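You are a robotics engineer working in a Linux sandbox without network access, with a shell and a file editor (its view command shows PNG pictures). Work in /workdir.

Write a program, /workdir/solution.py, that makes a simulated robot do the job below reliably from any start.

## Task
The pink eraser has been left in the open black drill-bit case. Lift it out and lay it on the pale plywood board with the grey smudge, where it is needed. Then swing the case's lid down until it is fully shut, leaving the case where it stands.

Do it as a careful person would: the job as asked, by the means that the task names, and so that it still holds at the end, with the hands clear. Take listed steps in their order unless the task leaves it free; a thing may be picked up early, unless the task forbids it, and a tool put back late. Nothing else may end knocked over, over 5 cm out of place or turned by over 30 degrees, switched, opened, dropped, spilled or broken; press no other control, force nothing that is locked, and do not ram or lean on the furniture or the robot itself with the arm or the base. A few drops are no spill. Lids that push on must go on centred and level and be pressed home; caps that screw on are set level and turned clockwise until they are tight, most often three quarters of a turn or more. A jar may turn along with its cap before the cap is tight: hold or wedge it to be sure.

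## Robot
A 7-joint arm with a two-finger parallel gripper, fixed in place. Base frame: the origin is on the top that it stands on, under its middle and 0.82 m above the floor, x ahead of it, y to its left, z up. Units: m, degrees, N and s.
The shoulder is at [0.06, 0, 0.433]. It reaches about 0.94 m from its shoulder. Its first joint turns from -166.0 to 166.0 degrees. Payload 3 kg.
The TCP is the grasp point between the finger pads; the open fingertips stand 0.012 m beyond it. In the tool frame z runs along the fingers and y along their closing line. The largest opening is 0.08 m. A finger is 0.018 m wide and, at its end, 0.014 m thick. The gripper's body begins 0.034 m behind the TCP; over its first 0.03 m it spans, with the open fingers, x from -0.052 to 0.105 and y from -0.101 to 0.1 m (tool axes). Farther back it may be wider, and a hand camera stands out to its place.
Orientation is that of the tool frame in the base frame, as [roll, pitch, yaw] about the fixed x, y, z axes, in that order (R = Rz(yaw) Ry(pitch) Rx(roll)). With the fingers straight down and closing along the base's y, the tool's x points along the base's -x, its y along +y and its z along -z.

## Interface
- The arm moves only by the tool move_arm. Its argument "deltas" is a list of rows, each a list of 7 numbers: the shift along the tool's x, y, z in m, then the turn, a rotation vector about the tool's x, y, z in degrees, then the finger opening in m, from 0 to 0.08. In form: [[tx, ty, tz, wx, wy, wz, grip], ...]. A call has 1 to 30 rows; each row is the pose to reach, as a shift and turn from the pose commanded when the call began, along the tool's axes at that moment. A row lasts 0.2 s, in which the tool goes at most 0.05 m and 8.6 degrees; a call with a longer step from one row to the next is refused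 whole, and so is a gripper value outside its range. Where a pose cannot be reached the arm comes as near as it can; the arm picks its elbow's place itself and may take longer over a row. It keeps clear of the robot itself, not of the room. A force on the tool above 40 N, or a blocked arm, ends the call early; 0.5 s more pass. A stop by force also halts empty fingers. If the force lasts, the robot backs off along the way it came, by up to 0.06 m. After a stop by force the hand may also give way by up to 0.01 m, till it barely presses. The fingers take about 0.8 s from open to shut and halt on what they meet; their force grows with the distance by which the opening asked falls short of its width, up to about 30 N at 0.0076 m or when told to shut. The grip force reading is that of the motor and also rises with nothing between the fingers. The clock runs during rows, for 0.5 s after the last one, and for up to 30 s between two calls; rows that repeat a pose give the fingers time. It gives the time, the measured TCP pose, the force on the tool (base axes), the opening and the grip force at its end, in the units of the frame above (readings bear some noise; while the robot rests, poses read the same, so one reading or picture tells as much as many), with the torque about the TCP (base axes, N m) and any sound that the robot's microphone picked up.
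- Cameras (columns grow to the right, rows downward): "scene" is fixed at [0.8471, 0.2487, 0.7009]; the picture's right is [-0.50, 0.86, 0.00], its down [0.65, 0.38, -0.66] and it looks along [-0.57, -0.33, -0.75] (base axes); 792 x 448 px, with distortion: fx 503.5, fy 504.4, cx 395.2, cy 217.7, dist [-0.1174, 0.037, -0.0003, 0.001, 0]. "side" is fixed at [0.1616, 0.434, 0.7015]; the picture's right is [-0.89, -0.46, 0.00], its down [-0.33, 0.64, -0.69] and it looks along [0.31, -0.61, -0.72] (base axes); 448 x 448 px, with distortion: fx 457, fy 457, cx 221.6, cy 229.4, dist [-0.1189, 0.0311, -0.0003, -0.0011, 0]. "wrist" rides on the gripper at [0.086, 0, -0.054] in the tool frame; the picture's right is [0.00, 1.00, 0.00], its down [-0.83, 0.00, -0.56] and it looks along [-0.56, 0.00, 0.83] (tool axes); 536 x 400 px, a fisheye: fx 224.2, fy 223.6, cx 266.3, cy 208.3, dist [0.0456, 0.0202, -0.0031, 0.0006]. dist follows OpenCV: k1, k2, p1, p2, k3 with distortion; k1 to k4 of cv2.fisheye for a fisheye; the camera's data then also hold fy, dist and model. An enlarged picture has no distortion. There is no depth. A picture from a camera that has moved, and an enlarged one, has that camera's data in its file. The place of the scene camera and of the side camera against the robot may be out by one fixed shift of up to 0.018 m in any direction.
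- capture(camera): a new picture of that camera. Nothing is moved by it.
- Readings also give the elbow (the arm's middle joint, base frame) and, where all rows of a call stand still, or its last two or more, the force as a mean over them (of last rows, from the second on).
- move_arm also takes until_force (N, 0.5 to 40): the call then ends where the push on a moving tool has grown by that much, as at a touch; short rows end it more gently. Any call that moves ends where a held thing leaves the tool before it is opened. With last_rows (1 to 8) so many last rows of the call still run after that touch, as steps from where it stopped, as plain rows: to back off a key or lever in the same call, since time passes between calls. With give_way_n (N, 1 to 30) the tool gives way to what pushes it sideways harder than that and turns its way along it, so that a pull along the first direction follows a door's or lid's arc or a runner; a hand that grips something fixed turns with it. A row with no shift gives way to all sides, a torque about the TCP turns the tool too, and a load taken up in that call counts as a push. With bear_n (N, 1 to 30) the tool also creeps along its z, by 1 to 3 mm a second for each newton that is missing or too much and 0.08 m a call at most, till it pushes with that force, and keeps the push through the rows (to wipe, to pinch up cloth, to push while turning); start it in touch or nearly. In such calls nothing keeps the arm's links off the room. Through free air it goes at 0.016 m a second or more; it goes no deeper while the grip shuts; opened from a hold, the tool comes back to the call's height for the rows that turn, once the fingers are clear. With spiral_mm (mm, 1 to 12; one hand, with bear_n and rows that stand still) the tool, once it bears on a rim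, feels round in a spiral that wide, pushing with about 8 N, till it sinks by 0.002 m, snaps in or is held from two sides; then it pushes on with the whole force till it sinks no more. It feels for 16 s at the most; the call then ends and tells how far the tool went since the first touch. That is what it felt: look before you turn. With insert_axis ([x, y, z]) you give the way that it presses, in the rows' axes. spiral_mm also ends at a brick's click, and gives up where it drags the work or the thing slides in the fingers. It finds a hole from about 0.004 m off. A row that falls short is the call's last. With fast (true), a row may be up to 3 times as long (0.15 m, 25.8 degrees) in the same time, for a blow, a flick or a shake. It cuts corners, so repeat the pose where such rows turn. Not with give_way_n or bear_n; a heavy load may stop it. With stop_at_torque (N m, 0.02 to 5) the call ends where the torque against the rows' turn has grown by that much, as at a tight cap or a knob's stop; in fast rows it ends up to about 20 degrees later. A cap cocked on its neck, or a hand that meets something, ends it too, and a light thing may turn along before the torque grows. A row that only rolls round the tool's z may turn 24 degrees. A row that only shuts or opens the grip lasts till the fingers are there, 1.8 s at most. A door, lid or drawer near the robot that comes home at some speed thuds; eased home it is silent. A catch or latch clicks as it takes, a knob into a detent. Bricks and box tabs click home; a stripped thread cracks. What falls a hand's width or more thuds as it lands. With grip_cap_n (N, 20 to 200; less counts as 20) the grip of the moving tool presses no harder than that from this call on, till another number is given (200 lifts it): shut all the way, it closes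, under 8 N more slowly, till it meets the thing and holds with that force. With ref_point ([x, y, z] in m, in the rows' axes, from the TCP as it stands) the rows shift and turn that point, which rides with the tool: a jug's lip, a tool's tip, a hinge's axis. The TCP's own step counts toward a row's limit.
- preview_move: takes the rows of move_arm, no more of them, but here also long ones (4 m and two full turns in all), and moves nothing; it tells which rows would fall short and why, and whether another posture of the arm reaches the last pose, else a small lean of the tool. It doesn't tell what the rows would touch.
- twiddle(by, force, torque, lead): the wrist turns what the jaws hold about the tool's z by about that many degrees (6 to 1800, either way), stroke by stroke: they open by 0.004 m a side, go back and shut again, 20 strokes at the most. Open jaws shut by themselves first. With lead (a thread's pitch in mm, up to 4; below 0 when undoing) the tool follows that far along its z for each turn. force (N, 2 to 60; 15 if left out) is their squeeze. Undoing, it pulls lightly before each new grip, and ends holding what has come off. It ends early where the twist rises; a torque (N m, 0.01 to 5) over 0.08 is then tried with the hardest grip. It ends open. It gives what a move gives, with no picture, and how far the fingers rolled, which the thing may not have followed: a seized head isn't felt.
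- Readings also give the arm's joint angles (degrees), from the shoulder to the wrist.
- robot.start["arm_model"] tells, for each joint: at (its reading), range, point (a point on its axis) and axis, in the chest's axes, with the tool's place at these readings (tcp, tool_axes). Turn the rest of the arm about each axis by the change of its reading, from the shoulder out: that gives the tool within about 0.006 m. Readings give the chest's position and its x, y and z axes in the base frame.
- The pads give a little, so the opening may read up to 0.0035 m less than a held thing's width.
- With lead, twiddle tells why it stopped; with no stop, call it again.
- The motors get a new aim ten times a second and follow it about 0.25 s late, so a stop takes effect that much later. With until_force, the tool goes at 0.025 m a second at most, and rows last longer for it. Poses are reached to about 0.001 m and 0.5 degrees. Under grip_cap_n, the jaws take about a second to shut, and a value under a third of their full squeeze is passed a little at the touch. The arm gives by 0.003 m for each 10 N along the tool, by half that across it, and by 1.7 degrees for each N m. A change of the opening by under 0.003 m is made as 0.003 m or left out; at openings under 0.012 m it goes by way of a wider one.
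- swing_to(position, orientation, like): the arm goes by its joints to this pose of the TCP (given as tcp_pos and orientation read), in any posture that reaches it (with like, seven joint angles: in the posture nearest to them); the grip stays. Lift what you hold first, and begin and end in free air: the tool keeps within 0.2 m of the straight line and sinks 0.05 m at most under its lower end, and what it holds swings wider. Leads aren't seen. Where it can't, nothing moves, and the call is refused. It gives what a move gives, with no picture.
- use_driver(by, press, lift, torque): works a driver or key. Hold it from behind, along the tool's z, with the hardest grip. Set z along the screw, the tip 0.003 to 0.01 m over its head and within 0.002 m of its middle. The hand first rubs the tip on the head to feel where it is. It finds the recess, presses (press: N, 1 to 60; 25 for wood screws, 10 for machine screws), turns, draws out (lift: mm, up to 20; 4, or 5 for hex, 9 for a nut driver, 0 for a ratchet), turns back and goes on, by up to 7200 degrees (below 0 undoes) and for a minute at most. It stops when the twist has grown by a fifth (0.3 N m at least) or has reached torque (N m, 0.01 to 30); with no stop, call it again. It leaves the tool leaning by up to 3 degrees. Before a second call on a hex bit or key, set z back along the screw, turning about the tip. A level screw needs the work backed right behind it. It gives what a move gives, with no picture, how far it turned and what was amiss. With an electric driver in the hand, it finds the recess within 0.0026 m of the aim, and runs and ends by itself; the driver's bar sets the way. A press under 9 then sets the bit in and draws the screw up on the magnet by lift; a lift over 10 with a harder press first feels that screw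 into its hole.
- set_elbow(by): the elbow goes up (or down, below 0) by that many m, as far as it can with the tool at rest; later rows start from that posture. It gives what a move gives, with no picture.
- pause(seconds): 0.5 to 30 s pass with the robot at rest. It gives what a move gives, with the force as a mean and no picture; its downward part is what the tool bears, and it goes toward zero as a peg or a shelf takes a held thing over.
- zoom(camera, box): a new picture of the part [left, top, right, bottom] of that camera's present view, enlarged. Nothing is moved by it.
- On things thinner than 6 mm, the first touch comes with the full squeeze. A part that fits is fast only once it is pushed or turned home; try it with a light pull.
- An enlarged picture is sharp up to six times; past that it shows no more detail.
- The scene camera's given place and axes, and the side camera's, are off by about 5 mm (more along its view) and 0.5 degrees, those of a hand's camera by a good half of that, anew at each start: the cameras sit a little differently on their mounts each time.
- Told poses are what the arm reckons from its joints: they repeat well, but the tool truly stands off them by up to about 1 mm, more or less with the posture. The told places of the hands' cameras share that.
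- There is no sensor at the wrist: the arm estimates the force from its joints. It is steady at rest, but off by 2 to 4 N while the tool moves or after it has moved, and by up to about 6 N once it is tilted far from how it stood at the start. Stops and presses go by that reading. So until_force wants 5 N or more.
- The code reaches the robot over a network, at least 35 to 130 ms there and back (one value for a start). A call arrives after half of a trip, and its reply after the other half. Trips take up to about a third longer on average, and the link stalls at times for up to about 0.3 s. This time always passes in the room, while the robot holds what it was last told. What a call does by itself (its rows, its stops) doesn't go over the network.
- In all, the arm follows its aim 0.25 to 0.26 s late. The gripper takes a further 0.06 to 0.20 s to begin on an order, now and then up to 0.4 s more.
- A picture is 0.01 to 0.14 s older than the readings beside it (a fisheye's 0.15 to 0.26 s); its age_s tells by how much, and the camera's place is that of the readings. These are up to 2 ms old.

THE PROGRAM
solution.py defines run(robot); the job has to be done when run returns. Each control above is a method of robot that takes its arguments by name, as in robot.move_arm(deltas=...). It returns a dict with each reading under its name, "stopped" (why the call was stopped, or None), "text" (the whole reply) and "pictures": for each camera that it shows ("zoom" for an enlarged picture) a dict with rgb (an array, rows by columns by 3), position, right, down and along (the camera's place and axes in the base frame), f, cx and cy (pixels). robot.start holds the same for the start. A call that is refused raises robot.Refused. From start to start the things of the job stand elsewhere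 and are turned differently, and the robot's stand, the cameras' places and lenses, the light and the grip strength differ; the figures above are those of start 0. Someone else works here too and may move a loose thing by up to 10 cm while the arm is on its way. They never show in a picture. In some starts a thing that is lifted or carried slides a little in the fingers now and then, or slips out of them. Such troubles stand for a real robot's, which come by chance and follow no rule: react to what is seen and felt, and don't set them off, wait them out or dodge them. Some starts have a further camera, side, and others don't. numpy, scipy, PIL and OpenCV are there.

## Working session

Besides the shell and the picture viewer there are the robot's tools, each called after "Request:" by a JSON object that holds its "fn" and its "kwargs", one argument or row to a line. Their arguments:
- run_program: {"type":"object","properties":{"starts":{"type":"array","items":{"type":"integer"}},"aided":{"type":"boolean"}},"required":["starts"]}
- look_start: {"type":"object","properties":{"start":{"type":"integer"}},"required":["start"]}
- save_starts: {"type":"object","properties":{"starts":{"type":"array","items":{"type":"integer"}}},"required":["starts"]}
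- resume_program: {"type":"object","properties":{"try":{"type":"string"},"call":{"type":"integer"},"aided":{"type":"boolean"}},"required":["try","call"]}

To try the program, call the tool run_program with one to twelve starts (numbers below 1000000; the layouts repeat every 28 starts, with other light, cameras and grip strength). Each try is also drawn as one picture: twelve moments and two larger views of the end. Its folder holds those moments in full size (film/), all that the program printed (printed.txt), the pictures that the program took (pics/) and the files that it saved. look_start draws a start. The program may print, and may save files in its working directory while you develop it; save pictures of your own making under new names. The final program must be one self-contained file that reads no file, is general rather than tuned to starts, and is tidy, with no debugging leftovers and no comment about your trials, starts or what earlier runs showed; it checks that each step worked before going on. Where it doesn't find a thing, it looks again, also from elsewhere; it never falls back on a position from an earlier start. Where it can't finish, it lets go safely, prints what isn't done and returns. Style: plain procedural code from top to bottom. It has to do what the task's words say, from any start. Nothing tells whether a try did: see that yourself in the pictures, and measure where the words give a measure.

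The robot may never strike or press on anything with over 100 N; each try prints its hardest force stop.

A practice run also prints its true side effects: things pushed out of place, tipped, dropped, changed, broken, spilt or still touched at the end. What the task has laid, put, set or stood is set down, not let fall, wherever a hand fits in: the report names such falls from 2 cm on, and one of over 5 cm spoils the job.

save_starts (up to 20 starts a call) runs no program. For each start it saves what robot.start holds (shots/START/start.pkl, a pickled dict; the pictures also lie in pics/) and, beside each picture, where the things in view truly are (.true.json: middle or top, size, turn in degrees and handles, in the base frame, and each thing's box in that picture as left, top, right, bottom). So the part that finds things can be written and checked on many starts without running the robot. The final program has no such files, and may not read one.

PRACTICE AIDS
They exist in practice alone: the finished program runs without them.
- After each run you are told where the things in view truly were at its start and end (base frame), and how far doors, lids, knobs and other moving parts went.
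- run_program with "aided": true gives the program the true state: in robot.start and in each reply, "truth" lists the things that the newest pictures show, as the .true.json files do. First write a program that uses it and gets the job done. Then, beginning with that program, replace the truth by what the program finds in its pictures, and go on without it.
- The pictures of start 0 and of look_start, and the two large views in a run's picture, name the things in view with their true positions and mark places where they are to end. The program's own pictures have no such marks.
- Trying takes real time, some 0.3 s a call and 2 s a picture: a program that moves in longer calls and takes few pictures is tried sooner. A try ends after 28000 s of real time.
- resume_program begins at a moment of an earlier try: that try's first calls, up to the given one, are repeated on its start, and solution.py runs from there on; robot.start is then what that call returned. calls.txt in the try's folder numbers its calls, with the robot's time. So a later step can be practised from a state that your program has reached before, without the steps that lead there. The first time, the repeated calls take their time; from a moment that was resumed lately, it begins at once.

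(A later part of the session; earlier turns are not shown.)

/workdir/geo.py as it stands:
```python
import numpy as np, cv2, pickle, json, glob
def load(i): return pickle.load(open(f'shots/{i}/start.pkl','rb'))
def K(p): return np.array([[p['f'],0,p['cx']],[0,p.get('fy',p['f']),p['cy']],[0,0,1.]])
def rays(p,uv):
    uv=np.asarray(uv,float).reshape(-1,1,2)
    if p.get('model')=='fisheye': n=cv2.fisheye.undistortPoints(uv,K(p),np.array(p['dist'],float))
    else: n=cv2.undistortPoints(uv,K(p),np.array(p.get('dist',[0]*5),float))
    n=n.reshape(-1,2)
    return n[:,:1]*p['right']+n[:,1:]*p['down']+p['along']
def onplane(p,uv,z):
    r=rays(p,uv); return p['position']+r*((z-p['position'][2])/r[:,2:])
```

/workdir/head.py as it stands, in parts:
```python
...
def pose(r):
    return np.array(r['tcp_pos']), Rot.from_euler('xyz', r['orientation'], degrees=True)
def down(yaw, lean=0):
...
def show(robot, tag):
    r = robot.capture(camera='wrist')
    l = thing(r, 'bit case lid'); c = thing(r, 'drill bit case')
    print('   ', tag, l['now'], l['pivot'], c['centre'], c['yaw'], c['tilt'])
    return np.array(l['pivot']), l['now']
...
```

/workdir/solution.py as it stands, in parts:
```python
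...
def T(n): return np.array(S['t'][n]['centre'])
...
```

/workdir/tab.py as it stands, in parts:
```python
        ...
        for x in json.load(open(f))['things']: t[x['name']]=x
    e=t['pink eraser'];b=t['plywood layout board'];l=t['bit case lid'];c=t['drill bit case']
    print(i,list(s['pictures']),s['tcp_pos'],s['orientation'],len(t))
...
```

View /workdir/v/a.png

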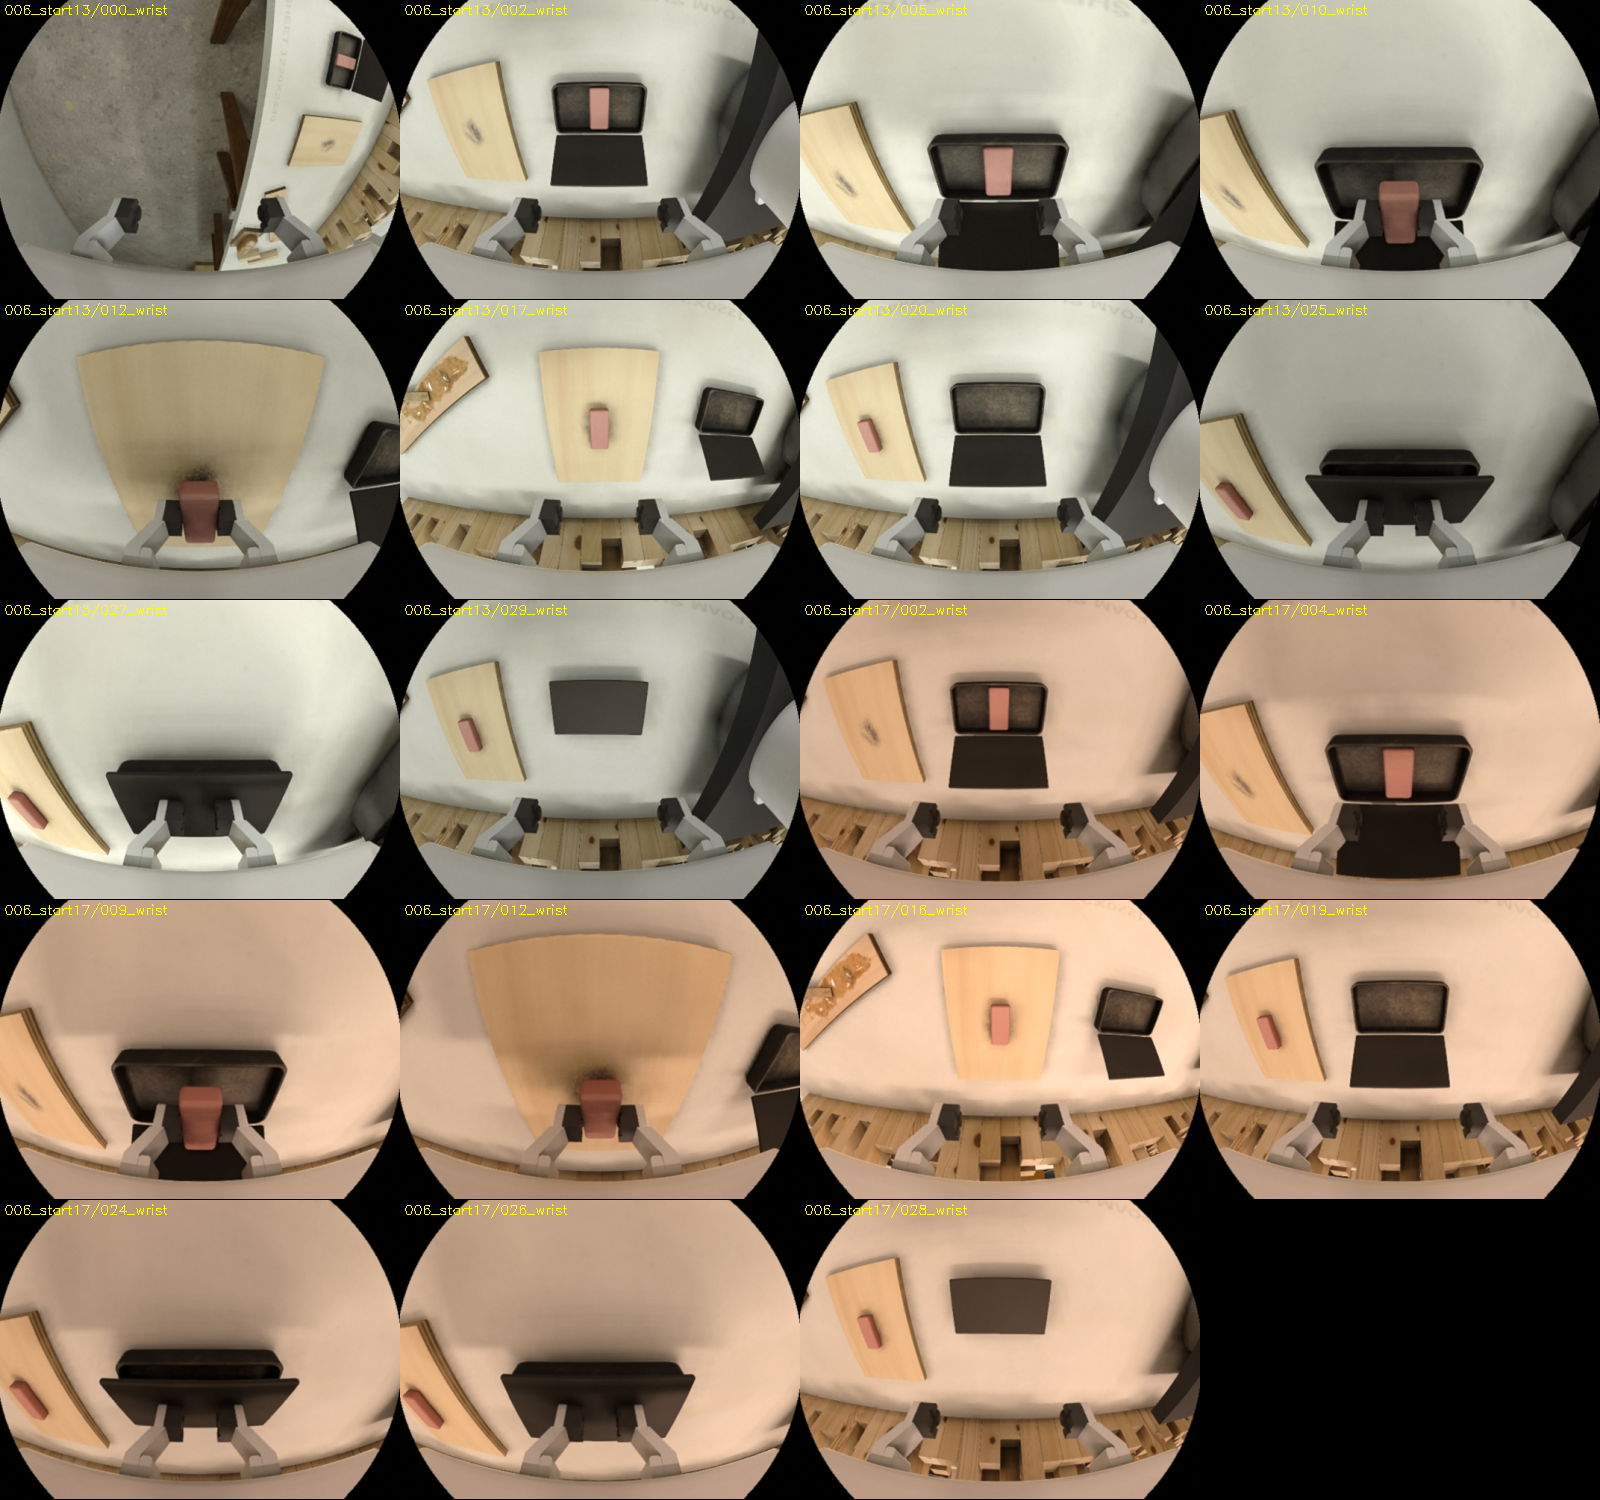

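```bash
cd /workdir; for s in 15 17 4; do grep -v "^[a-z]" runs/006_start$s/printed.txt | head -12 | sed 's/None//g; s/pink eras/E/; s/plywood l/B/; s/bit case /L/; s/drill bit/C/' | cut -c1-170 | sed -n 4,10p; echo; done
cat >> geo.py <<'E'
def proj(p,P):
    q=(np.asarray(P,float).reshape(-1,3)-p['position'])@np.array([p['right'],p['down'],p['along']]).T
    if p.get('model')=='fisheye': return cv2.fisheye.projectPoints(q[None],np.zeros(3),np.zeros(3),K(p),np.array(p['dist'],float))[0].reshape(-1,2)
    return cv2.projectPoints(q,np.zeros(3),np.zeros(3),K(p),np.array(p.get('dist',[0]*5),float))[0].reshape(-1,2)
def truth(i):
    t={}
    for f in glob.glob(f'shots/{i}/pics/*.true.json'):
        for x in json.load(open(f))['things']: t[x['name']]=x
    return t
E
python3 - <<'E'
from geo import *
rows={}
for i in range(40):
    s=load(i);t=truth(i);c=np.array(t['drill bit case']['centre'])*[1,1,0]
    for cam,p in s['pictures'].items():
        im=cv2.blur(p['rgb'].astype(np.float32),(3,3))
        def col(P):
            u=proj(p,P).round().astype(int); u=u[(u[:,0]>=0)&(u[:,1]>=0)&(u[:,0]<im.shape[1])&(u[:,1]<im.shape[0])]
            return np.median(im[u[:,1],u[:,0]],0) if len(u) else np.full(3,np.nan)
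        w=col([c+[dx,dy,0] for dx in(-.09,0,.09) for dy in(-.08,-.1)])
        for n,P in (('eraser',[c+[0,dy,.018] for dy in(-.015,-.01,0)]),('board',[c+[.2+dx,.03+dy,.012] for dx in(-.04,.04) for dy in(-.06,.06)]),('floor',[c+[dx,0,.004] for dx in(-.03,.03)]),('lid',[c+[dx,.052,.05] for dx in(-.03,.03)])):
            k=col(P)/w; rows.setdefault((cam,n),[]).append([np.log(k[0]/k[1]),np.log(k[1]/k[2]),k.mean()])
        rows.setdefault((cam,'bench'),[]).append([np.log(w[0]/w[1]),np.log(w[1]/w[2]),w.max()])
for k,v in rows.items(): print(k,np.nanpercentile(v,[0,10,50,90,100],axis=0).T.round(2).tolist())
E
```

```text
   hover [('E', [0.35, 0.05, 0.011], 90.0, ), ('B', [0.55, 0.08, 0.006], 90.0, ), ('L', [0.35, 0.102, 0.049], , 120.2), ('C', [0.35, 0.05, 0.01], 0.0, )]
7.0 [0.3497, 0.0436, 0.0191] [180.0, -0.1, -90.3] [-0.5, -2.2, 0.7] 0.05 [2.2, 42.4, 8.9, 159.6, 15.9, -22.4, -95.8]  ERR [-0. -0.  0.]
8.3 [0.3496, 0.0435, 0.0193] [180.0, 0.0, -89.9] [-0.3, -0.5, 1.4] 0.0213 [2.1, 42.3, 8.8, 159.7, 15.7, -22.4, -96.0]  ERR [-0. -0.  0.]
9.4 [0.3495, 0.0434, 0.0434] [180.0, 0.0, -89.9] [-1.1, -1.1, 0.8] 0.0213 [2.6, 36.4, 8.9, 162.6, 16.2, -19.4, -95.6]  ERR [-0.    -0.    -0.001]
   lifted [('E', [0.349, 0.05, 0.035], 90.0, ), ('B', [0.55, 0.08, 0.006], 90.0, ), ('L', [0.35, 0.102, 0.049], , 120.4), ('C', [0.349, 0.05, 0.01], 0.0, )]
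12.2 [0.55, 0.0739, 0.0447] [179.9, 0.0, -89.9] [-1.9, -0.4, 1.9] 0.0213 [16.1, 40.9, -4.5, 130.2, 17.9, 9.5, -95.0]  ERR [ 0.    -0.     0.001]
   over [('E', [0.55, 0.081, 0.037], 90.0, ), ('B', [0.55, 0.08, 0.006], 90.0, ), ('L', [0.35, 0.103, 0.049], , 120.9), ('C', [0.35, 0.051, 0.01], 0.0, )]

   hover [('E', [0.45, 0.05, 0.011], 90.0, ), ('B', [0.65, 0.08, 0.006], 90.0, ), ('L', [0.45, 0.102, 0.049], , 120.2), ('C', [0.45, 0.05, 0.01], 0.0, )]
7.2 [0.4497, 0.0438, 0.019] [-179.8, -0.1, -90.1] [-1.5, 2.0, 0.1] 0.0499 [6.7, 41.1, -1.6, 146.0, -7.0, -7.5, -77.5]  ERR [-0. -0.  0.]
8.4 [0.4496, 0.0436, 0.0189] [179.9, -0.2, -90.1] [-1.7, 1.9, 0.2] 0.0216 [6.5, 41.0, -1.5, 145.9, -7.1, -6.8, -77.5]  ERR [-0. -0. -0.]
9.6 [0.4498, 0.0437, 0.0438] [180.0, 0.1, -89.7] [-0.3, 1.1, -1.0] 0.0216 [5.5, 36.0, -0.8, 148.4, -7.8, -4.5, -77.7]  ERR [ 0. -0. -0.]
   lifted [('E', [0.449, 0.05, 0.036], 90.0, ), ('B', [0.65, 0.08, 0.006], 90.0, ), ('L', [0.45, 0.102, 0.049], , 120.2), ('C', [0.45, 0.05, 0.01], 0.0, )]
12.5 [0.6498, 0.0743, 0.0441] [180.0, 0.1, -89.7] [-1.7, 0.7, -0.8] 0.0216 [4.2, 48.7, 2.6, 110.3, -5.0, 21.1, -79.8]  ERR [-0.  0.  0.]
   over [('E', [0.649, 0.079, 0.029], 90.0, ), ('B', [0.65, 0.08, 0.006], 90.0, ), ('L', [0.45, 0.103, 0.049], , 120.3), ('C', [0.451, 0.051, 0.01], 1.0, )]

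   hover [('E', [0.5, 0.05, 0.011], 90.0, ), ('B', [0.7, 0.08, 0.006], 90.0, ), ('L', [0.5, 0.102, 0.049], , 120.2), ('C', [0.5, 0.05, 0.01], 0.0, )]
7.2 [0.5007, 0.0442, 0.019] [-180.0, -0.2, -90.0] [1.0, -0.3, 0.3] 0.0501 [10.2, 42.7, -0.4, 137.1, 19.9, 0.3, -100.1]  ERR [0.001 0.    0.   ]
8.4 [0.5005, 0.0443, 0.0195] [179.8, 0.1, -90.0] [1.0, 0.5, 0.5] 0.0215 [9.6, 42.5, -0.1, 137.1, 19.8, 0.7, -100.2]  ERR [-0.     0.     0.001]
9.6 [0.5001, 0.0433, 0.0438] [179.8, 0.1, -90.0] [2.0, 0.6, -1.1] 0.0215 [10.7, 38.0, -1.3, 139.5, 19.3, 3.0, -99.7]  ERR [-0.001 -0.001 -0.   ]
   lifted [('E', [0.5, 0.049, 0.036], 90.0, ), ('B', [0.7, 0.08, 0.006], 90.0, ), ('L', [0.501, 0.102, 0.049], , 120.2), ('C', [0.501, 0.05, 0.01], 0.0, )]
12.4 [0.7, 0.074, 0.0447] [-179.9, 0.0, -90.2] [-0.6, -0.5, -0.6] 0.0215 [15.6, 54.5, -8.8, 97.9, 15.2, 28.6, -92.8]  ERR [0.    0.    0.001]
   over [('E', [0.7, 0.079, 0.036], 90.0, ), ('B', [0.7, 0.08, 0.006], 90.0, ), ('L', [0.501, 0.102, 0.049], , 120.4), ('C', [0.501, 0.05, 0.01], 0.0, )]

('scene', 'eraser') [[0.1, 0.24, 0.28, 0.3, 0.44], [0.01, 0.02, 0.03, 0.06, 0.14], [0.27, 0.36, 0.71, 0.75, 0.77]]
('scene', 'board') [[0.01, 0.09, 0.09, 0.1, 0.1], [0.13, 0.14, 0.15, 0.16, 0.19], [0.86, 0.88, 0.92, 0.97, 1.0]]
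('scene', 'floor') [[0.02, 0.04, 0.07, 0.2, 0.25], [0.02, 0.05, 0.07, 0.11, 0.15], [0.23, 0.25, 0.32, 0.42, 0.5]]
('scene', 'lid') [[0.01, 0.02, 0.05, 0.08, 0.09], [0.0, 0.03, 0.07, 0.12, 0.13], [0.12, 0.18, 0.2, 0.26, 0.85]]
('scene', 'bench') [[-0.07, -0.04, -0.01, 0.03, 0.05], [-0.03, 0.02, 0.06, 0.1, 0.12], [182.67, 195.85, 207.78, 228.17, 254.11]]
('wrist', 'eraser') [[0.23, 0.27, 0.28, 0.29, 0.31], [0.01, 0.02, 0.03, 0.04, 0.04], [0.48, 0.7, 0.73, 0.75, 0.76]]
('wrist', 'board') [[-0.74, 0.08, 0.09, 0.1, 0.1], [-0.48, 0.14, 0.15, 0.16, 0.17], [0.47, 0.87, 0.92, 0.97, 892.29]]
('wrist', 'floor') [[0.01, 0.04, 0.05, 0.07, 0.1], [0.04, 0.05, 0.07, 0.12, 0.12], [0.19, 0.23, 0.33, 0.37, 0.41]]
('wrist', 'lid') [[0.0, 0.02, 0.05, 0.07, 0.11], [0.03, 0.05, 0.08, 0.12, 0.14], [0.08, 0.17, 0.19, 0.29, 0.35]]
('wrist', 'bench') [[-0.09, -0.04, -0.01, 0.03, 0.81], [0.01, 0.03, 0.06, 0.1, 0.69], [0.5, 185.14, 212.42, 224.86, 251.44]]
('side', 'eraser') [[0.05, 0.23, 0.28, 0.29, 0.3], [0.02, 0.02, 0.03, 0.05, 0.09], [0.37, 0.56, 0.72, 0.74, 0.77]]
('side', 'board') [[0.07, 0.08, 0.09, 0.1, 0.1], [0.14, 0.14, 0.15, 0.16, 0.17], [0.85, 0.89, 0.91, 0.96, 1.01]]
('side', 'floor') [[0.02, 0.03, 0.06, 0.09, 0.16], [0.04, 0.06, 0.09, 0.1, 0.12], [0.15, 0.25, 0.29, 0.35, 0.39]]
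('side', 'lid') [[0.0, 0.02, 0.05, 0.08, 0.21], [0.0, 0.04, 0.07, 0.11, 0.14], [0.15, 0.18, 0.21, 0.27, 0.76]]
('side', 'bench') [[-0.06, -0.04, -0.01, 0.03, 0.05], [0.01, 0.03, 0.07, 0.09, 0.13], [169.33, 189.75, 206.17, 222.24, 235.33]]
```

```bash
cd /workdir; cat > part1.py <<'E'
"""Move the eraser from the drill-bit case to the plywood board, then shut the case."""
import cv2
import numpy as np
from scipy.optimize import least_squares
from scipy.spatial.transform import Rotation

# Sizes of the things (m). A thing's pose is (x, y, turn in degrees); its own u axis runs
# along its length, and the case's v axis points from its front to its hinge.
ERASER = (0.055, 0.024, 0.014)
BOARD = (0.200, 0.140, 0.012)
CASE = (0.115, 0.066, 0.019)
CASE_CORNER, CASE_WALL, CASE_FLOOR = 0.008, 0.003, 0.004
HINGE_V, HINGE_Z = 0.033, 0.020
LID_LENGTH, LID_THICKNESS, LID_OPEN = 0.069, 0.004, 120.0

# The part of the bench plane that pictures are mapped onto.
MAP_ORIGIN, MAP_CELL, MAP_SIZE = np.array([0.10, -0.45]), 0.001, 900


# ---------------------------------------------------------------- geometry

def turn(degrees):
    c, s = np.cos(np.radians(degrees)), np.sin(np.radians(degrees))
    return np.array([[c, -s], [s, c]])


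def to_base(pose, points):
    """Points (2 or 3 columns) given in a thing's own axes, in the base frame."""
    points = np.array(points, float)
    points[..., :2] = points[..., :2] @ turn(pose[2]).T + pose[:2]
    return points


def to_local(pose, points):
    return (np.asarray(points)[..., :2] - pose[:2]) @ turn(pose[2])


def outside(pose, size, points):
    """How far points lie outside a thing's rectangle (negative inside)."""
    return (np.abs(to_local(pose, points)) - np.array(size[:2]) / 2).max(axis=-1)


def block(pose, size, foot):
    return to_base(pose, [(u * size[0] / 2, v * size[1] / 2, foot + z * size[2])
                          for u in (-1, 1) for v in (-1, 1) for z in (0, 1)])


def lid_point(angle, radius, above=0.0):
    """(v, z) of a point that lies `radius` from the hinge and `above` the lid's inner face."""
    c, s = np.cos(np.radians(angle)), np.sin(np.radians(angle))
    return np.array([HINGE_V - radius * c + above * s, HINGE_Z + radius * s + above * c])


def case_shape(case):
    """Tray and lid as two convex point sets; a case is (x, y, turn, lid angle)."""
    arc = np.radians([0, 30, 60, 90])
    quarter = np.array(CASE[:2]) / 2 + CASE_CORNER * (np.c_[np.cos(arc), np.sin(arc)] - 1)
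    tray = [(su * u, sv * v, z) for u, v in quarter
            for su in (-1, 1) for sv in (-1, 1) for z in (0, CASE[2])]
    lid = [(su * CASE[0] / 2, *lid_point(case[3], radius, above)) for su in (-1, 1)
           for radius in (0, LID_LENGTH) for above in (0, LID_THICKNESS)]
    return [to_base(case, tray), to_base(case, lid)]


def board_shape(board):
    return [block(board, BOARD, 0.0)]


# ---------------------------------------------------------------- seeing

def project(picture, points):
    """Pixel positions of base-frame points, and which of them the picture shows."""
    axes = np.array([picture['right'], picture['down'], picture['along']])
    x, y, z = np.moveaxis((points - picture['position']) @ axes.T, -1, 0)
    height, width = picture['rgb'].shape[:2]
    k = picture.get('dist', np.zeros(5))
    radius = np.hypot(x, y) + 1e-9
    slant = np.arctan2(radius, z)
    if picture.get('model') == 'fisheye':
        bent = slant * np.polyval([k[3], k[2], k[1], k[0], 1], slant ** 2)
        x, y = x * bent / radius, y * bent / radius
        shown = bent * picture['f'] < 0.46 * width
    else:
        shown = slant < 1.0
        x, y = x / np.where(shown, z, 1), y / np.where(shown, z, 1)
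        r2 = x * x + y * y
        gain = np.polyval([k[4], k[1], k[0], 1], r2)
        x, y = (x * gain + 2 * k[2] * x * y + k[3] * (r2 + 2 * x * x),
                y * gain + 2 * k[3] * x * y + k[2] * (r2 + 2 * y * y))
    column = picture['cx'] + picture['f'] * x
    row = picture['cy'] + picture.get('fy', picture['f']) * y
    shown &= (column > 1) & (column < width - 2) & (row > 1) & (row < height - 2)
    return column.astype(np.float32), row.astype(np.float32), shown


def top_view(picture, hand=None):
    """Map a picture onto the bench plane and sort its colours, taking the bench as white.

    `hand` is the reading of the tool for a wrist picture: what the fingers and the
    gripper's body may cover counts as not shown.
    """
    steps = np.arange(MAP_SIZE) * MAP_CELL
    x, y = np.meshgrid(MAP_ORIGIN[0] + steps, MAP_ORIGIN[1] + steps)
    points = np.dstack([x, y, np.zeros_like(x)])
    eye = np.array(picture['position'], float)
    column, row, shown = project(picture, points)
    if hand is not None:
        axes = Rotation.from_euler('xyz', hand['orientation'], degrees=True).as_matrix()
        rays = (points - eye) @ axes
        fingertip = np.array([0.012, 0.0, 0.016]) - (eye - hand['tcp_pos']) @ axes
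        shown &= rays[..., 0] * fingertip[2] > rays[..., 2] * fingertip[0]
    smooth = cv2.GaussianBlur(picture['rgb'].astype(np.float32), (0, 0), 0.7)
    colour = cv2.remap(smooth, column, row, cv2.INTER_LINEAR) + 1.0
    samples = colour[::4, ::4][shown[::4, ::4]]
    if len(samples) < 100:
        return None
    low, high = np.percentile(samples[:, 2], [75, 95])
    colour /= np.median(samples[(samples[:, 2] >= low) & (samples[:, 2] <= high)], axis=0)
    light = colour.mean(axis=2)
    red = np.log(colour[..., 0] / colour[..., 1])
    yellow = np.log(colour[..., 1] / colour[..., 2])
    pink = shown & (red > 0.16) & (red - yellow > 0.12) & (light > 0.33)
    return {'eye': eye, 'shown': shown, 'pink': pink, 'light': light,
            'dark': shown & (light < 0.45) & ~pink,
            'wood': shown & (red + yellow > 0.12) & (light > 0.45)}


def patches(view, mask, least, most, bridge, hidden=None):
    """Filled patches of a mask with an area (m2) in range, each with its visible outline."""
    hidden = ~view['shown'] if hidden is None else ~view['shown'] | hidden
    near_hidden = cv2.dilate(hidden.astype(np.uint8), np.ones((7, 7), np.uint8)) > 0
    mask = cv2.morphologyEx(mask.astype(np.uint8), cv2.MORPH_OPEN, np.ones((3, 3), np.uint8))
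    mask = cv2.morphologyEx(mask, cv2.MORPH_CLOSE, np.ones((bridge, bridge), np.uint8))
    found = []
    for contour in cv2.findContours(mask, cv2.RETR_EXTERNAL, cv2.CHAIN_APPROX_NONE)[0]:
        cells = contour[:, 0]
        cells = cells[~near_hidden[cells[:, 1], cells[:, 0]]]
        if least < cv2.contourArea(contour) * MAP_CELL ** 2 < most and len(cells) > 40:
            (column, row), sides, angle = cv2.minAreaRect(contour)
            found.append({'filled': cv2.drawContours(np.zeros_like(mask), [contour], 0, 1, -1) > 0,
                          'known': ~hidden,
                          'outline': MAP_ORIGIN + cells[::1 + len(cells) // 200] * MAP_CELL,
                          'middle': MAP_ORIGIN + np.array([column, row]) * MAP_CELL,
                          'turn': angle if sides[0] > sides[1] else angle + 90})
    return found


def silhouette(view, points):
    """The polygon that a convex body covers on the bench plane, seen from the camera."""
    eye = view['eye']
    drop = np.maximum(eye[2] - points[:, 2:], 0.01)
    flat = eye[:2] + (points[:, :2] - eye[:2]) * eye[2] / drop
    return flat[cv2.convexHull(flat.astype(np.float32), returnPoints=False)[:, 0]]


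def outline_gaps(view, bodies, outline):
    """Signed distance of each outline point from the silhouette of the bodies."""
    gaps = []
    for body in bodies:
        corners = silhouette(view, body)
        edges = np.roll(corners, -1, axis=0) - corners
        normals = edges[:, ::-1] * [1, -1] / np.linalg.norm(edges, axis=1, keepdims=True)
        gaps.append((outline @ normals.T - (corners * normals).sum(axis=1)).max(axis=1))
    return np.min(gaps, axis=0)


def fit(view, patch, shape, guess):
    """Fit a shape's pose to a patch; gives how well they overlap (0 to 1) and the pose."""
    scale = np.array([0.001, 0.001, 1.0, 1.0][:len(guess)])
    pose = np.array(guess, float)
    for softness in (0.010, 0.0015):
        origin = pose
        step = least_squares(
            lambda step: outline_gaps(view, shape(origin + step * scale), patch['outline']),
            np.zeros(len(pose)), x_scale=10.0, loss='cauchy', f_scale=softness, max_nfev=25).x
        pose = origin + step * scale
    drawn = np.zeros((MAP_SIZE, MAP_SIZE), np.uint8)
    for body in shape(pose):
        cells = (silhouette(view, body) - MAP_ORIGIN) / MAP_CELL
        cv2.fillConvexPoly(drawn, np.round(cells * 16).astype(np.int32), 1, shift=4)
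    visible = (drawn > 0) & patch['known']
    if visible.sum() < 0.25 * drawn.sum():
        return 0.0, pose
    return (visible & patch['filled']).sum() / (visible | patch['filled']).sum(), pose


def beneath(view, patch, height):
    """Where a patch's middle lies if it is that high above the bench."""
    return patch['middle'] + (view['eye'][:2] - patch['middle']) * height / view['eye'][2]


def best_of(fits, least):
    score, pose = max(fits, key=lambda pair: pair[0], default=(0.0, None))
    SC.append(score)
    return pose if score >= least else None
SC=[]

def see_case(view, last=None):
    """The case in a view, or None. `last` settles which side of a shut case has the hinge."""
    fits = []
    for patch in patches(view, view['dark'], 0.005, 0.05, 9, view['pink']):
        middle = beneath(view, patch, CASE[2])
        if last is None:
            guesses = [(*middle, patch['turn'] + quarter, LID_OPEN) for quarter in (0, 90, 180, 270)]
        else:
            guesses = [(*middle, last[2], angle) for angle in (0, 60, LID_OPEN)] + [last]
        fits += [fit(view, patch, case_shape, guess) for guess in guesses]
    return best_of([pair for pair in fits if -15 < pair[1][3] < LID_OPEN + 15], 0.85)


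def see_board(view, last=None):
    fits = []
    for patch in patches(view, view['wood'], 0.007, 0.04, 5):
        guesses = [(*beneath(view, patch, BOARD[2]), patch['turn'] + quarter) for quarter in (0, 90)]
        if last is not None:
            guesses = [last, (*guesses[0][:2], last[2])] + guesses
        fits += [fit(view, patch, board_shape, guess) for guess in guesses]
    return best_of(fits, 0.85)


def see_eraser(view, foot):
    fits = []
    for patch in patches(view, view['pink'], 0.0004, 0.004, 3):
        guess = (*beneath(view, patch, foot + ERASER[2]), patch['turn'])
        fits.append(fit(view, patch, lambda pose: [block(pose, ERASER, foot)], guess))
    return best_of(fits, 0.6)
E
cat > t1.py <<'E'
import time,sys
from geo import load,truth
from part1 import *
def f(p,t,sym):
    if p is None: return f'  -none- {SC[-1]:.2f}       '
    return f'{1000*(p[0]-t["centre"][0]):4.0f} {1000*(p[1]-t["centre"][1]):4.0f} {(p[2]-t["yaw"]+sym/2)%sym-sym/2:4.0f} '+(f'{p[3]:3.0f} ' if len(p)>3 else '')+f'{SC[-1]:.2f}'
for i in range(int(sys.argv[1]),int(sys.argv[2])):
    s=load(i);t=truth(i);out=[]
    t0=time.time()
    for cam,p in s['pictures'].items():
        v=top_view(p,s if cam=='wrist' else None)
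        out.append('C'+f(see_case(v),t['drill bit case'],360)+' B'+f(see_board(v),t['plywood layout board'],180))
    print(f'{i:2d}',' | '.join(out),f'{time.time()-t0:.1f}')
E
python3 t1.py 0 20
```

```text
 0 C  -none- 0.85        B  -9   -2   -0 0.98 | C  -2    4    0 124 0.93 B  -0    3    0 0.99 | C  -none- 0.80        B  -2    5   -0 0.98 3.3
 1 C  -none- 0.81        B -16   -3   -0 0.96 | C  -4    0    0 112 0.90 B  -4   -1   -0 0.97 | C  -none- 0.84        B  -none- 0.50        3.5
 2 C   7    9   -1 116 0.90 B   9   10    0 0.97 | C  -none- 0.82        B  -2    1    0 0.98 | C  -none- 0.83        B  14    9   -0 0.99 4.3
 3 C   2    9   -1 116 0.91 B   5    7   -0 0.98 | C   1   -4   -0 119 0.88 B   3   -5    0 0.98 | C   4    8    1 115 0.89 B   4    8   -0 0.99 3.4
 4 C   2    3   -1 114 0.89 B   3   -1   -0 0.98 | C   1    0   -2 120 0.94 B  -none- 0.00        | C  -3    4   -0 119 0.86 B  -none- 0.27        2.6
 5 C  -none- 0.82        B  -0   -2   -0 0.97 | C  -none- 0.73        B -15    6    0 0.93 | C  -7    4   -0 114 0.89 B  -6    3    0 0.97 2.2
 6 C  -3  -10    0 110 0.87 B  -7  -12   -1 0.94 | C  -1    0   -0 115 0.88 B  -4   -3    0 0.97 | C  -none- 0.82        B   7  -11   -0 0.96 5.3
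 7 C  -none- 0.82        B   3    9    1 0.93 | C  -0    0   -1 121 0.90 B  -1   -1    0 0.99 | C  -2    8   -0 112 0.89 B  -0    6    0 0.99 2.2
 8 C  -6   10    1 113 0.89 B  -8    8   -0 0.97 | C   2    3    0 116 0.87 B   2    2   -0 0.97 | C  -none- 0.83        B  -2    9    0 0.97 3.5
 9 C  -none- 0.59        B  11    6   -0 0.94 | C  -none- 0.56        B  -4   -4   -0 0.96 | C  -none- 0.81        B   9    5    0 0.98 3.5
10 C  -none- 0.83        B -12    9    0 0.96 | C  -none- 0.82        B  -4   -3    1 0.98 | C  -9    6    1 115 0.89 B -12    4   -0 0.95 5.0
11 C  -none- 0.83        B  -5  -10    0 0.98 | C  -none- 0.80        B   2   -0    3 0.97 | C   0    1   -1 114 0.89 B   0   -3   -0 0.96 2.2
12 C   7    4   -1 117 0.90 B  10    3    0 0.99 | C  -none- 0.60        B  -none- 0.00        | C   1    8    1 112 0.90 B   0    6   -0 0.98 2.1
13 C  -none- 0.60        B  -6    3    0 0.93 | C  -3   -0    0 120 0.97 B  -5   -5    0 0.93 | C  -5    9    1 108 0.90 B  -7    6    1 0.94 2.9
14 C  -4    2   -0 113 0.86 B  -7   -0   -0 0.97 | C  -none- 0.73        B   0   -3    0 1.00 | C  -3   -0   -0 111 0.87 B  -7   -4   -1 0.96 3.3
15 C   5    0   -1 116 0.86 B   7   -1    0 0.99 | C  -9   -2   -0 120 0.86 B  -8   -3   -0 0.97 | C   7   -5    1 108 0.89 B   4   -6   -0 0.95 3.3
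16 C  -none- 0.80        B  14   -8   -1 0.95 | C  -3    2    0 116 0.91 B  -2   -1   -0 0.99 | C   9   -5   -0 108 0.89 B   5   -8   -0 0.96 3.5
17 C  -none- 0.59        B -10   -0   -1 0.88 | C  -2    2   -0 118 0.87 B  -1    0   -0 0.99 | C   4   -8   -2 115 0.86 B   2   -8   -0 0.91 4.2
18 C  -none- 0.83        B  -5    1   -0 0.97 | C  -none- 0.81        B  -3   -0    0 1.00 | C  -3   -6   -0 110 0.86 B  -3   -6    0 0.96 1.4
19 C  -5    1   -0 114 0.86 B  -7   -3    0 0.96 | C  -4   -2   -0 119 0.86 B  -0   -2   -0 0.98 | C  -0    6    0 115 0.89 B  -1    4    0 0.98 3.2
```

```bash
cd /workdir; cat > viz.py <<'E'
from part1 import *
def draw(v,c,case=None,half=130,sc=1.5):
    im=np.dstack([np.clip(v['light']*200,0,255)]*3).astype(np.uint8); im[~v['shown']]//=3
    for k,col in (('dark',(0,0,255)),('pink',(255,0,255)),('wood',(0,200,255))):
        cv2.drawContours(im,cv2.findContours(v[k].astype(np.uint8),cv2.RETR_LIST,cv2.CHAIN_APPROX_NONE)[0],-1,col,1)
    if case is not None:
        for b in case_shape(np.array(case,float)):
            cv2.polylines(im,[np.round((silhouette(v,b)-MAP_ORIGIN)/MAP_CELL).astype(np.int32)],True,(0,255,0),1)
    u,w=((np.array(c[:2])+[0,.04]-MAP_ORIGIN)/MAP_CELL).astype(int)
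    return cv2.resize(im[w-half:w+half,u-half:u+half],None,fx=sc,fy=sc,interpolation=cv2.INTER_NEAREST)
def sheet(ims,cols,out='v/a.png'):
    while len(ims)%cols: ims.append(ims[0]*0)
    cv2.imwrite(out,np.vstack([np.hstack(ims[r:r+cols]) for r in range(0,len(ims),cols)]))
E
python3 - <<'E'
from viz import *
from geo import load,truth
import pickle
ims=[]
for i,cam in ((0,'scene'),(9,'scene'),(13,'scene'),(17,'scene'),(5,'wrist'),(14,'wrist'),(9,'wrist'),(3,'wrist')):
    s=load(i);c=truth(i)['drill bit case']['centre'];v=top_view(s['pictures'][cam],s if cam=='wrist' else None)
    ims.append(draw(v,c,[c[0],c[1],0,120]))
for n in (13,17):
  for l in pickle.load(open(f'runs/006_start{n}/log.pkl','rb')):
    if l['tag'] in('view','end') and l['pic']['model']=='fisheye':
        t={x['name']:x for x in l['truth']};c=t['drill bit case']
        v=top_view(l['pic'],dict(tcp_pos=l['tcp'],orientation=l['ori']))
        ims.append(draw(v,c['centre'],[*c['centre'][:2],c['yaw'],t['bit case lid']['now']]))
sheet(ims,4)
E
```

```text
(no output)
```

View /workdir/v/a.png

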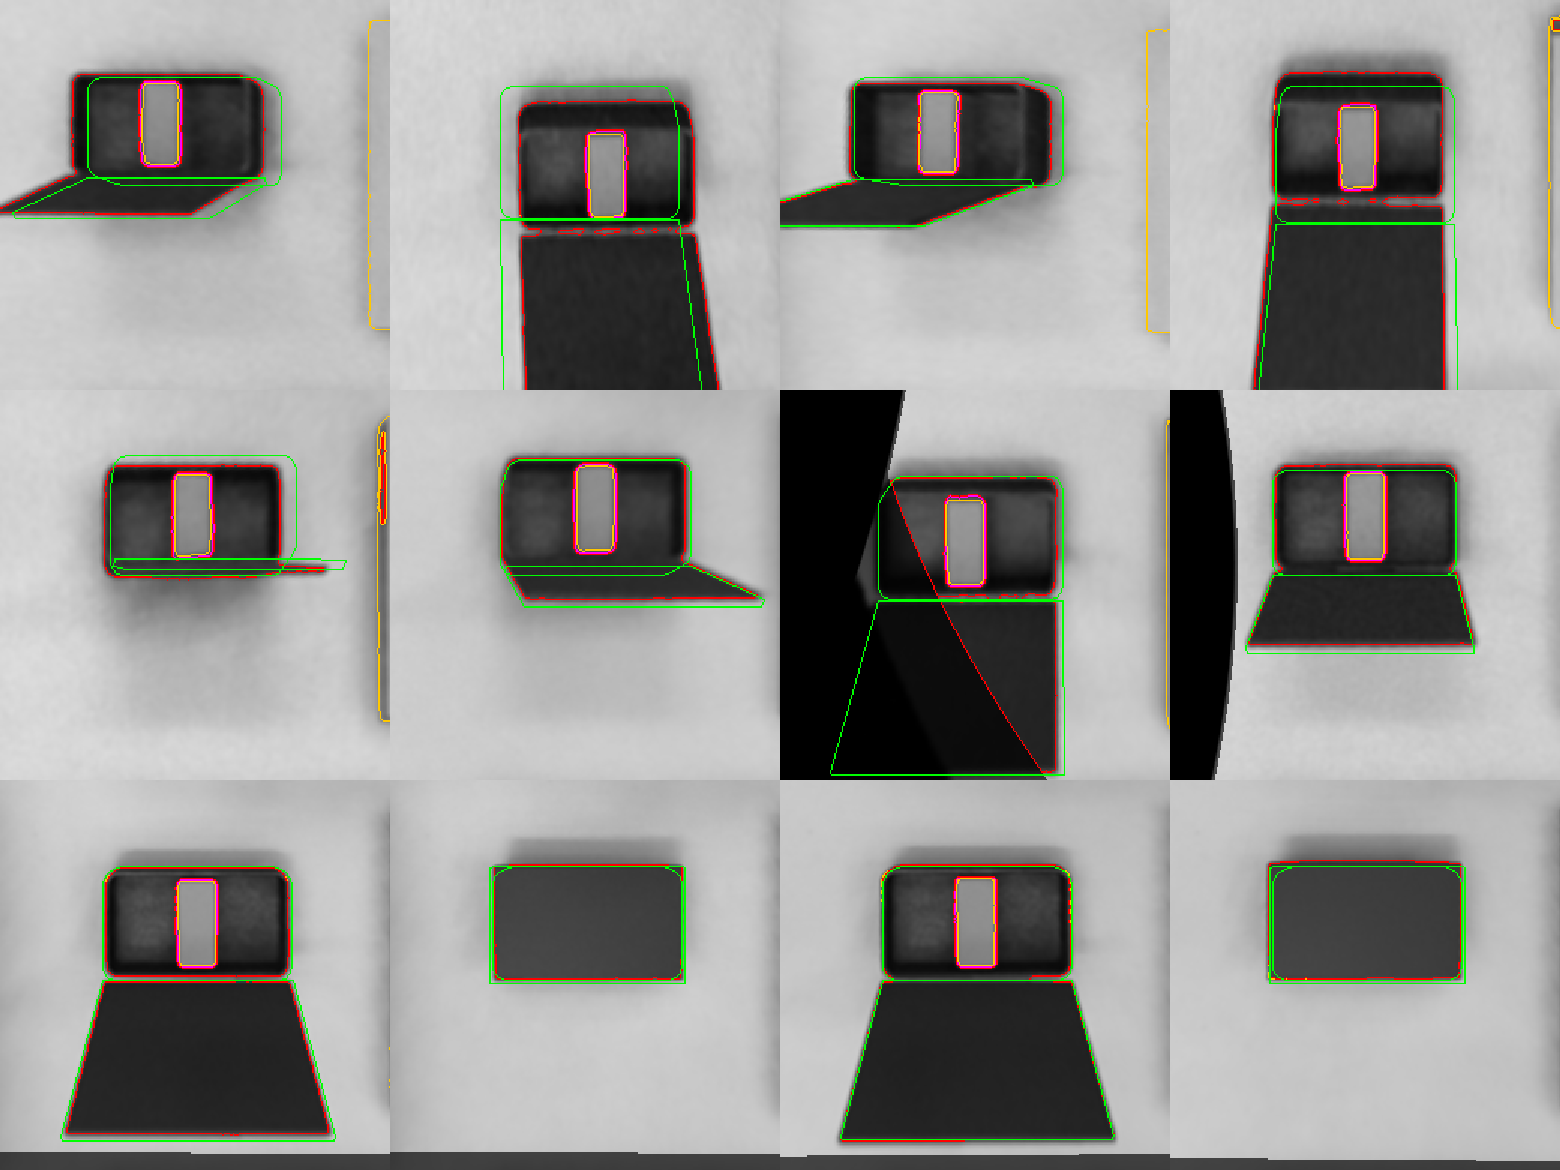

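```bash
cd /workdir; python3 - <<'E'
s=open('part1.py').read()
a=s.index('def patches('); b=s.index('def silhouette(')
s=s[:a]+'''def patches(view, mask, least, most, bridge, hidden=False):
    """Filled patches of a mask with an area (m2) in range, each with its visible outline."""
    known = view['shown'] & ~np.asarray(hidden)
    clear = cv2.erode(known.astype(np.uint8), np.ones((7, 7), np.uint8)) > 0
    mask = cv2.morphologyEx(mask.astype(np.uint8), cv2.MORPH_OPEN, np.ones((3, 3), np.uint8))
    mask = cv2.morphologyEx(mask, cv2.MORPH_CLOSE, np.ones((bridge, bridge), np.uint8))
    found = []
    for contour in cv2.findContours(mask, cv2.RETR_EXTERNAL, cv2.CHAIN_APPROX_NONE)[0]:
        cells = contour[:, 0]
        cells = cells[clear[cells[:, 1], cells[:, 0]]]
        if least < cv2.contourArea(contour) * MAP_CELL ** 2 < most and len(cells) > 40:
            filled = cv2.drawContours(np.zeros_like(mask), [contour], 0, 1, -1) > 0
            _, sides, angle = cv2.minAreaRect(contour)
            found.append({'filled': filled & known, 'known': known,
                          'outline': MAP_ORIGIN + cells[::1 + len(cells) // 200] * MAP_CELL,
                          'middle': MAP_ORIGIN + np.mean(cv2.boxPoints(cv2.minAreaRect(contour)), axis=0) * MAP_CELL,
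                          'turn': angle if sides[0] > sides[1] else angle + 90})
    return found


'''+s[b:]
a=s.index('def beneath('); b=s.index('def best_of(')
s=s[:a]+'''def centred(view, patch, shape, *angles):
    """The pose with these angles at which the shape's silhouette is centred on the patch."""
    pose = np.array([*patch['middle'], *angles])
    for _ in range(4):
        corners = np.vstack([silhouette(view, body) for body in shape(pose)])
        pose[:2] += 0.7 * (patch['middle'] - cv2.minAreaRect(corners.astype(np.float32))[0])
    return pose


'''+s[b:]
a=s.index('def see_case(')
s=s[:a]+'''def see_case(view, last=None):
    """The case in a view, or None. `last` settles which side of a shut case has the hinge."""
    fits = []
    for patch in patches(view, view['dark'] | view['pink'], 0.005, 0.05, 11, view['pink']):
        if last is None:
            guesses = [centred(view, patch, case_shape, patch['turn'] + quarter, LID_OPEN)
                       for quarter in (0, 90, 180, 270)]
        else:
            guesses = [last] + [centred(view, patch, case_shape, last[2], angle)
                                for angle in (0, 60, LID_OPEN)]
        fits += [fit(view, patch, case_shape, guess) for guess in guesses]
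    return best_of([pair for pair in fits if -15 < pair[1][3] < LID_OPEN + 15], 0.85)


def see_board(view, last=None):
    fits = []
    for patch in patches(view, view['wood'], 0.007, 0.04, 5):
        guesses = [centred(view, patch, board_shape, patch['turn'] + quarter) for quarter in (0, 90)]
        if last is not None:
            guesses.append(last)
        fits += [fit(view, patch, board_shape, guess) for guess in guesses]
    return best_of(fits, 0.85)


def see_eraser(view, foot):
    def shape(pose):
        return [block(pose, ERASER, foot)]
    return best_of([fit(view, patch, shape, centred(view, patch, shape, patch['turn']))
                    for patch in patches(view, view['pink'], 0.0004, 0.004, 3)], 0.6)
'''
s=s.replace("(light < 0.45) & ~pink","(light < 0.48)").replace("(light > 0.45)","(light > 0.48)")
open('part1.py','w').write(s)
E
python3 t1.py 0 20 > v/o1.txt & python3 t1.py 20 40 > v/o2.txt; wait; cat v/o1.txt v/o2.txt | tr -s ' '
```

```text
 0 C -11 -2 -0 119 0.97 B -9 -2 0 0.98 | C -2 4 0 123 0.99 B 0 3 0 0.98 | C -2 7 -1 118 0.95 B -2 5 -0 0.97 3.4
 1 C -14 -2 -0 117 0.93 B -15 -3 -0 0.94 | C -4 0 1 113 0.97 B -4 -1 -0 0.97 | C -4 5 -4 122 0.90 B -none- 0.50 3.7
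 2 C 7 9 -1 116 0.97 B 9 11 0 0.97 | C -1 2 0 117 0.96 B -2 1 0 0.98 | C 16 10 -0 116 0.94 B 14 9 -0 0.99 3.2
 3 C 2 8 -1 118 0.98 B 5 7 -0 0.97 | C 1 -4 -0 120 0.98 B 3 -5 0 0.98 | C 3 8 1 117 0.97 B 4 8 -0 0.98 3.5
 4 C 2 2 -1 115 0.96 B 3 -1 -0 0.97 | C 0 2 -0 126 0.95 B -none- 0.00 | C -3 4 -1 119 0.92 B -none- 0.27 4.9
 5 C 2 -1 -0 118 0.94 B -0 -2 -0 0.96 | C -10 6 -1 118 0.88 B -10 3 3 0.92 | C -7 4 -0 115 0.97 B -6 3 0 0.97 3.6
 6 C -3 -11 -0 111 0.94 B -5 -12 0 0.93 | C -1 0 -0 115 0.96 B -4 -3 0 0.97 | C 10 -11 0 118 0.94 B 7 -11 -0 0.96 5.1
 7 C 11 8 0 115 0.92 B 6 9 0 0.92 | C -1 1 -1 120 0.90 B -1 -1 0 0.99 | C -2 7 -0 113 0.96 B -0 6 0 0.97 2.4
 8 C -5 9 1 115 0.96 B -8 8 0 0.95 | C 2 3 0 117 0.96 B 2 2 -0 0.97 | C -1 10 3 119 0.92 B -2 9 -0 0.97 4.7
 9 C -none- 0.62 B 11 6 -0 0.94 | C -4 0 -0 115 0.99 B -4 -4 0 0.96 | C 12 6 0 118 0.94 B 9 5 0 0.98 3.4
10 C -8 10 -1 117 0.95 B -11 9 0 0.95 | C -5 -2 0 120 0.92 B 3 -3 1 0.98 | C -9 6 1 116 0.96 B -12 4 -0 0.94 5.5
11 C -6 -11 0 119 0.96 B -6 -10 0 0.97 | C -3 -2 -1 120 0.94 B 6 -2 0 0.99 | C 0 1 -1 114 0.96 B 0 -3 -0 0.96 3.4
12 C 8 4 -1 117 0.97 B 9 4 0 0.97 | C -none- 0.80 B -none- 0.00 | C 1 8 1 113 0.97 B 0 6 -0 0.97 2.8
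13 C -none- 0.67 B -6 3 0 0.93 | C -3 -1 -0 128 0.99 B -5 -5 -0 0.93 | C -4 8 -0 134 0.96 B -7 5 0 0.93 3.7
14 C -7 2 -1 114 0.94 B -7 -0 0 0.97 | C -1 -1 -0 118 0.96 B 0 -3 0 0.99 | C -3 -1 -1 112 0.95 B -7 -4 -1 0.96 4.6
15 C 6 -1 -1 117 0.96 B 7 -1 0 0.99 | C -9 -1 -0 120 0.95 B -9 -3 -0 0.95 | C 7 -6 1 109 0.95 B 4 -7 0 0.91 4.8
16 C 20 -7 -1 116 0.92 B 14 -8 -1 0.95 | C -3 1 0 117 0.98 B -2 -1 -0 0.99 | C 9 -6 -0 109 0.95 B 5 -7 -0 0.95 4.4
17 C -none- 0.61 B -11 -19 -1 0.88 | C -2 2 -0 118 0.98 B -1 0 -0 0.99 | C 1 -8 -3 117 0.93 B 2 -8 -0 0.91 3.8
18 C -1 4 -1 116 0.94 B -4 1 -0 0.95 | C -5 0 -0 120 0.92 B -3 -0 0 0.99 | C -2 -6 -0 111 0.94 B -3 -9 0 0.96 2.1
19 C -5 0 -0 114 0.95 B -7 -3 0 0.96 | C -4 -2 -0 119 0.96 B -0 -3 -0 0.97 | C -1 6 0 115 0.97 B -1 4 0 0.96 5.0
20 C 2 4 -1 114 0.97 B -none- 0.83 | C 4 3 -0 115 0.99 B 2 0 -1 0.96 | C 5 -8 0 117 0.92 B 3 -9 -0 0.96 5.3
21 C -7 6 -1 117 0.95 B -8 4 -1 0.95 | C -none- 0.77 B -none- 0.00 | C -2 3 -0 112 0.96 B -4 -0 0 0.95 3.7
22 C 0 2 -1 116 0.96 B 3 -2 -0 0.98 | C -none- 0.56 B 1 5 0 0.98 | C 10 5 0 117 0.92 B 5 4 0 0.97 3.9
23 C -11 -7 -1 119 0.98 B -7 -9 -0 0.99 | C 4 -0 0 128 0.96 B 4 -0 -0 0.99 | C -3 -7 -0 118 0.94 B -4 -8 -0 0.97 3.8
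24 C 18 -5 -1 117 0.93 B 15 -7 -0 0.92 | C 2 0 0 124 0.99 B 7 2 -0 0.97 | C 3 -3 0 120 0.93 B 3 -3 0 0.96 3.7
25 C -3 -5 1 117 0.98 B -1 -3 0 0.96 | C 0 3 0 118 0.93 B 9 3 -0 0.95 | C 5 -10 -0 117 0.95 B 3 -10 0 0.95 3.9
26 C 14 8 -1 117 0.93 B 11 7 -0 0.92 | C -none- 0.68 B 3 -0 0 1.00 | C 5 8 -1 109 0.94 B 6 6 -0 0.96 4.8
27 C 7 -4 -1 117 0.97 B 9 -4 1 0.96 | C 2 -1 0 118 0.95 B 3 -3 -0 0.99 | C 1 3 -0 115 0.94 B 2 1 -0 0.98 5.3
28 C -4 10 0 116 0.92 B -7 9 0 0.94 | C -3 -4 1 120 0.97 B 6 -3 0 0.99 | C -6 4 -0 109 0.96 B -6 -1 -0 0.94 3.4
29 C 8 4 -1 116 0.94 B -1 3 3 0.91 | C -none- 0.63 B 6 5 0 0.96 | C 11 14 -0 116 0.93 B 6 11 -0 0.97 4.4
30 C -0 2 2 121 0.92 B 1 0 -0 0.99 | C -6 4 -0 123 0.99 B -4 3 -0 0.98 | C -7 -10 1 108 0.94 B -8 -14 -0 0.92 3.8
31 C 6 0 -0 113 0.96 B 5 -5 -0 0.95 | C 1 3 -0 119 1.00 B 3 2 0 1.00 | C 7 7 0 118 0.93 B 5 5 0 0.94 3.9
32 C 3 5 -0 115 0.94 B 1 3 -0 0.95 | C 0 1 -3 121 0.90 B -none- 0.00 | C -5 19 -0 119 0.92 B -4 17 -0 0.99 3.8
33 C -3 5 -0 118 0.94 B -4 3 -0 1.00 | C -4 0 0 112 0.97 B -4 -4 -0 0.96 | C -8 19 -0 119 0.91 B -12 14 0 0.96 2.7
34 C -14 -3 -0 116 0.96 B -14 -5 0 0.98 | C -none- 0.81 B -none- 0.00 | C -1 4 1 120 0.91 B -4 2 -0 0.97 3.8
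35 C -2 -1 -1 117 0.95 B -5 -2 -1 0.96 | C -2 3 0 115 0.97 B -1 1 -0 0.98 | C -6 -0 0 118 0.95 B -6 -2 -0 0.98 3.1
36 C -1 -4 -1 116 0.93 B -1 -5 -0 0.94 | C -1 2 -1 130 0.97 B -2 -3 -0 0.97 | C -1 -5 -2 115 0.95 B -0 -8 0 0.93 5.0
37 C -5 23 -1 118 0.98 B -2 22 -1 0.98 | C -1 -5 0 119 0.98 B 1 -5 1 0.99 | C 0 4 0 113 0.95 B -2 1 -0 0.96 3.1
38 C 10 3 -0 119 0.97 B 11 2 -0 0.97 | C -none- 0.83 B -none- 0.00 | C 12 -0 -0 112 0.97 B 12 -2 0 0.95 5.6
39 C -none- 0.62 B -10 -5 0 0.94 | C 3 1 0 116 0.99 B 0 0 0 0.96 | C -6 -4 -3 116 0.95 B -4 -7 -0 0.94 4.3
```

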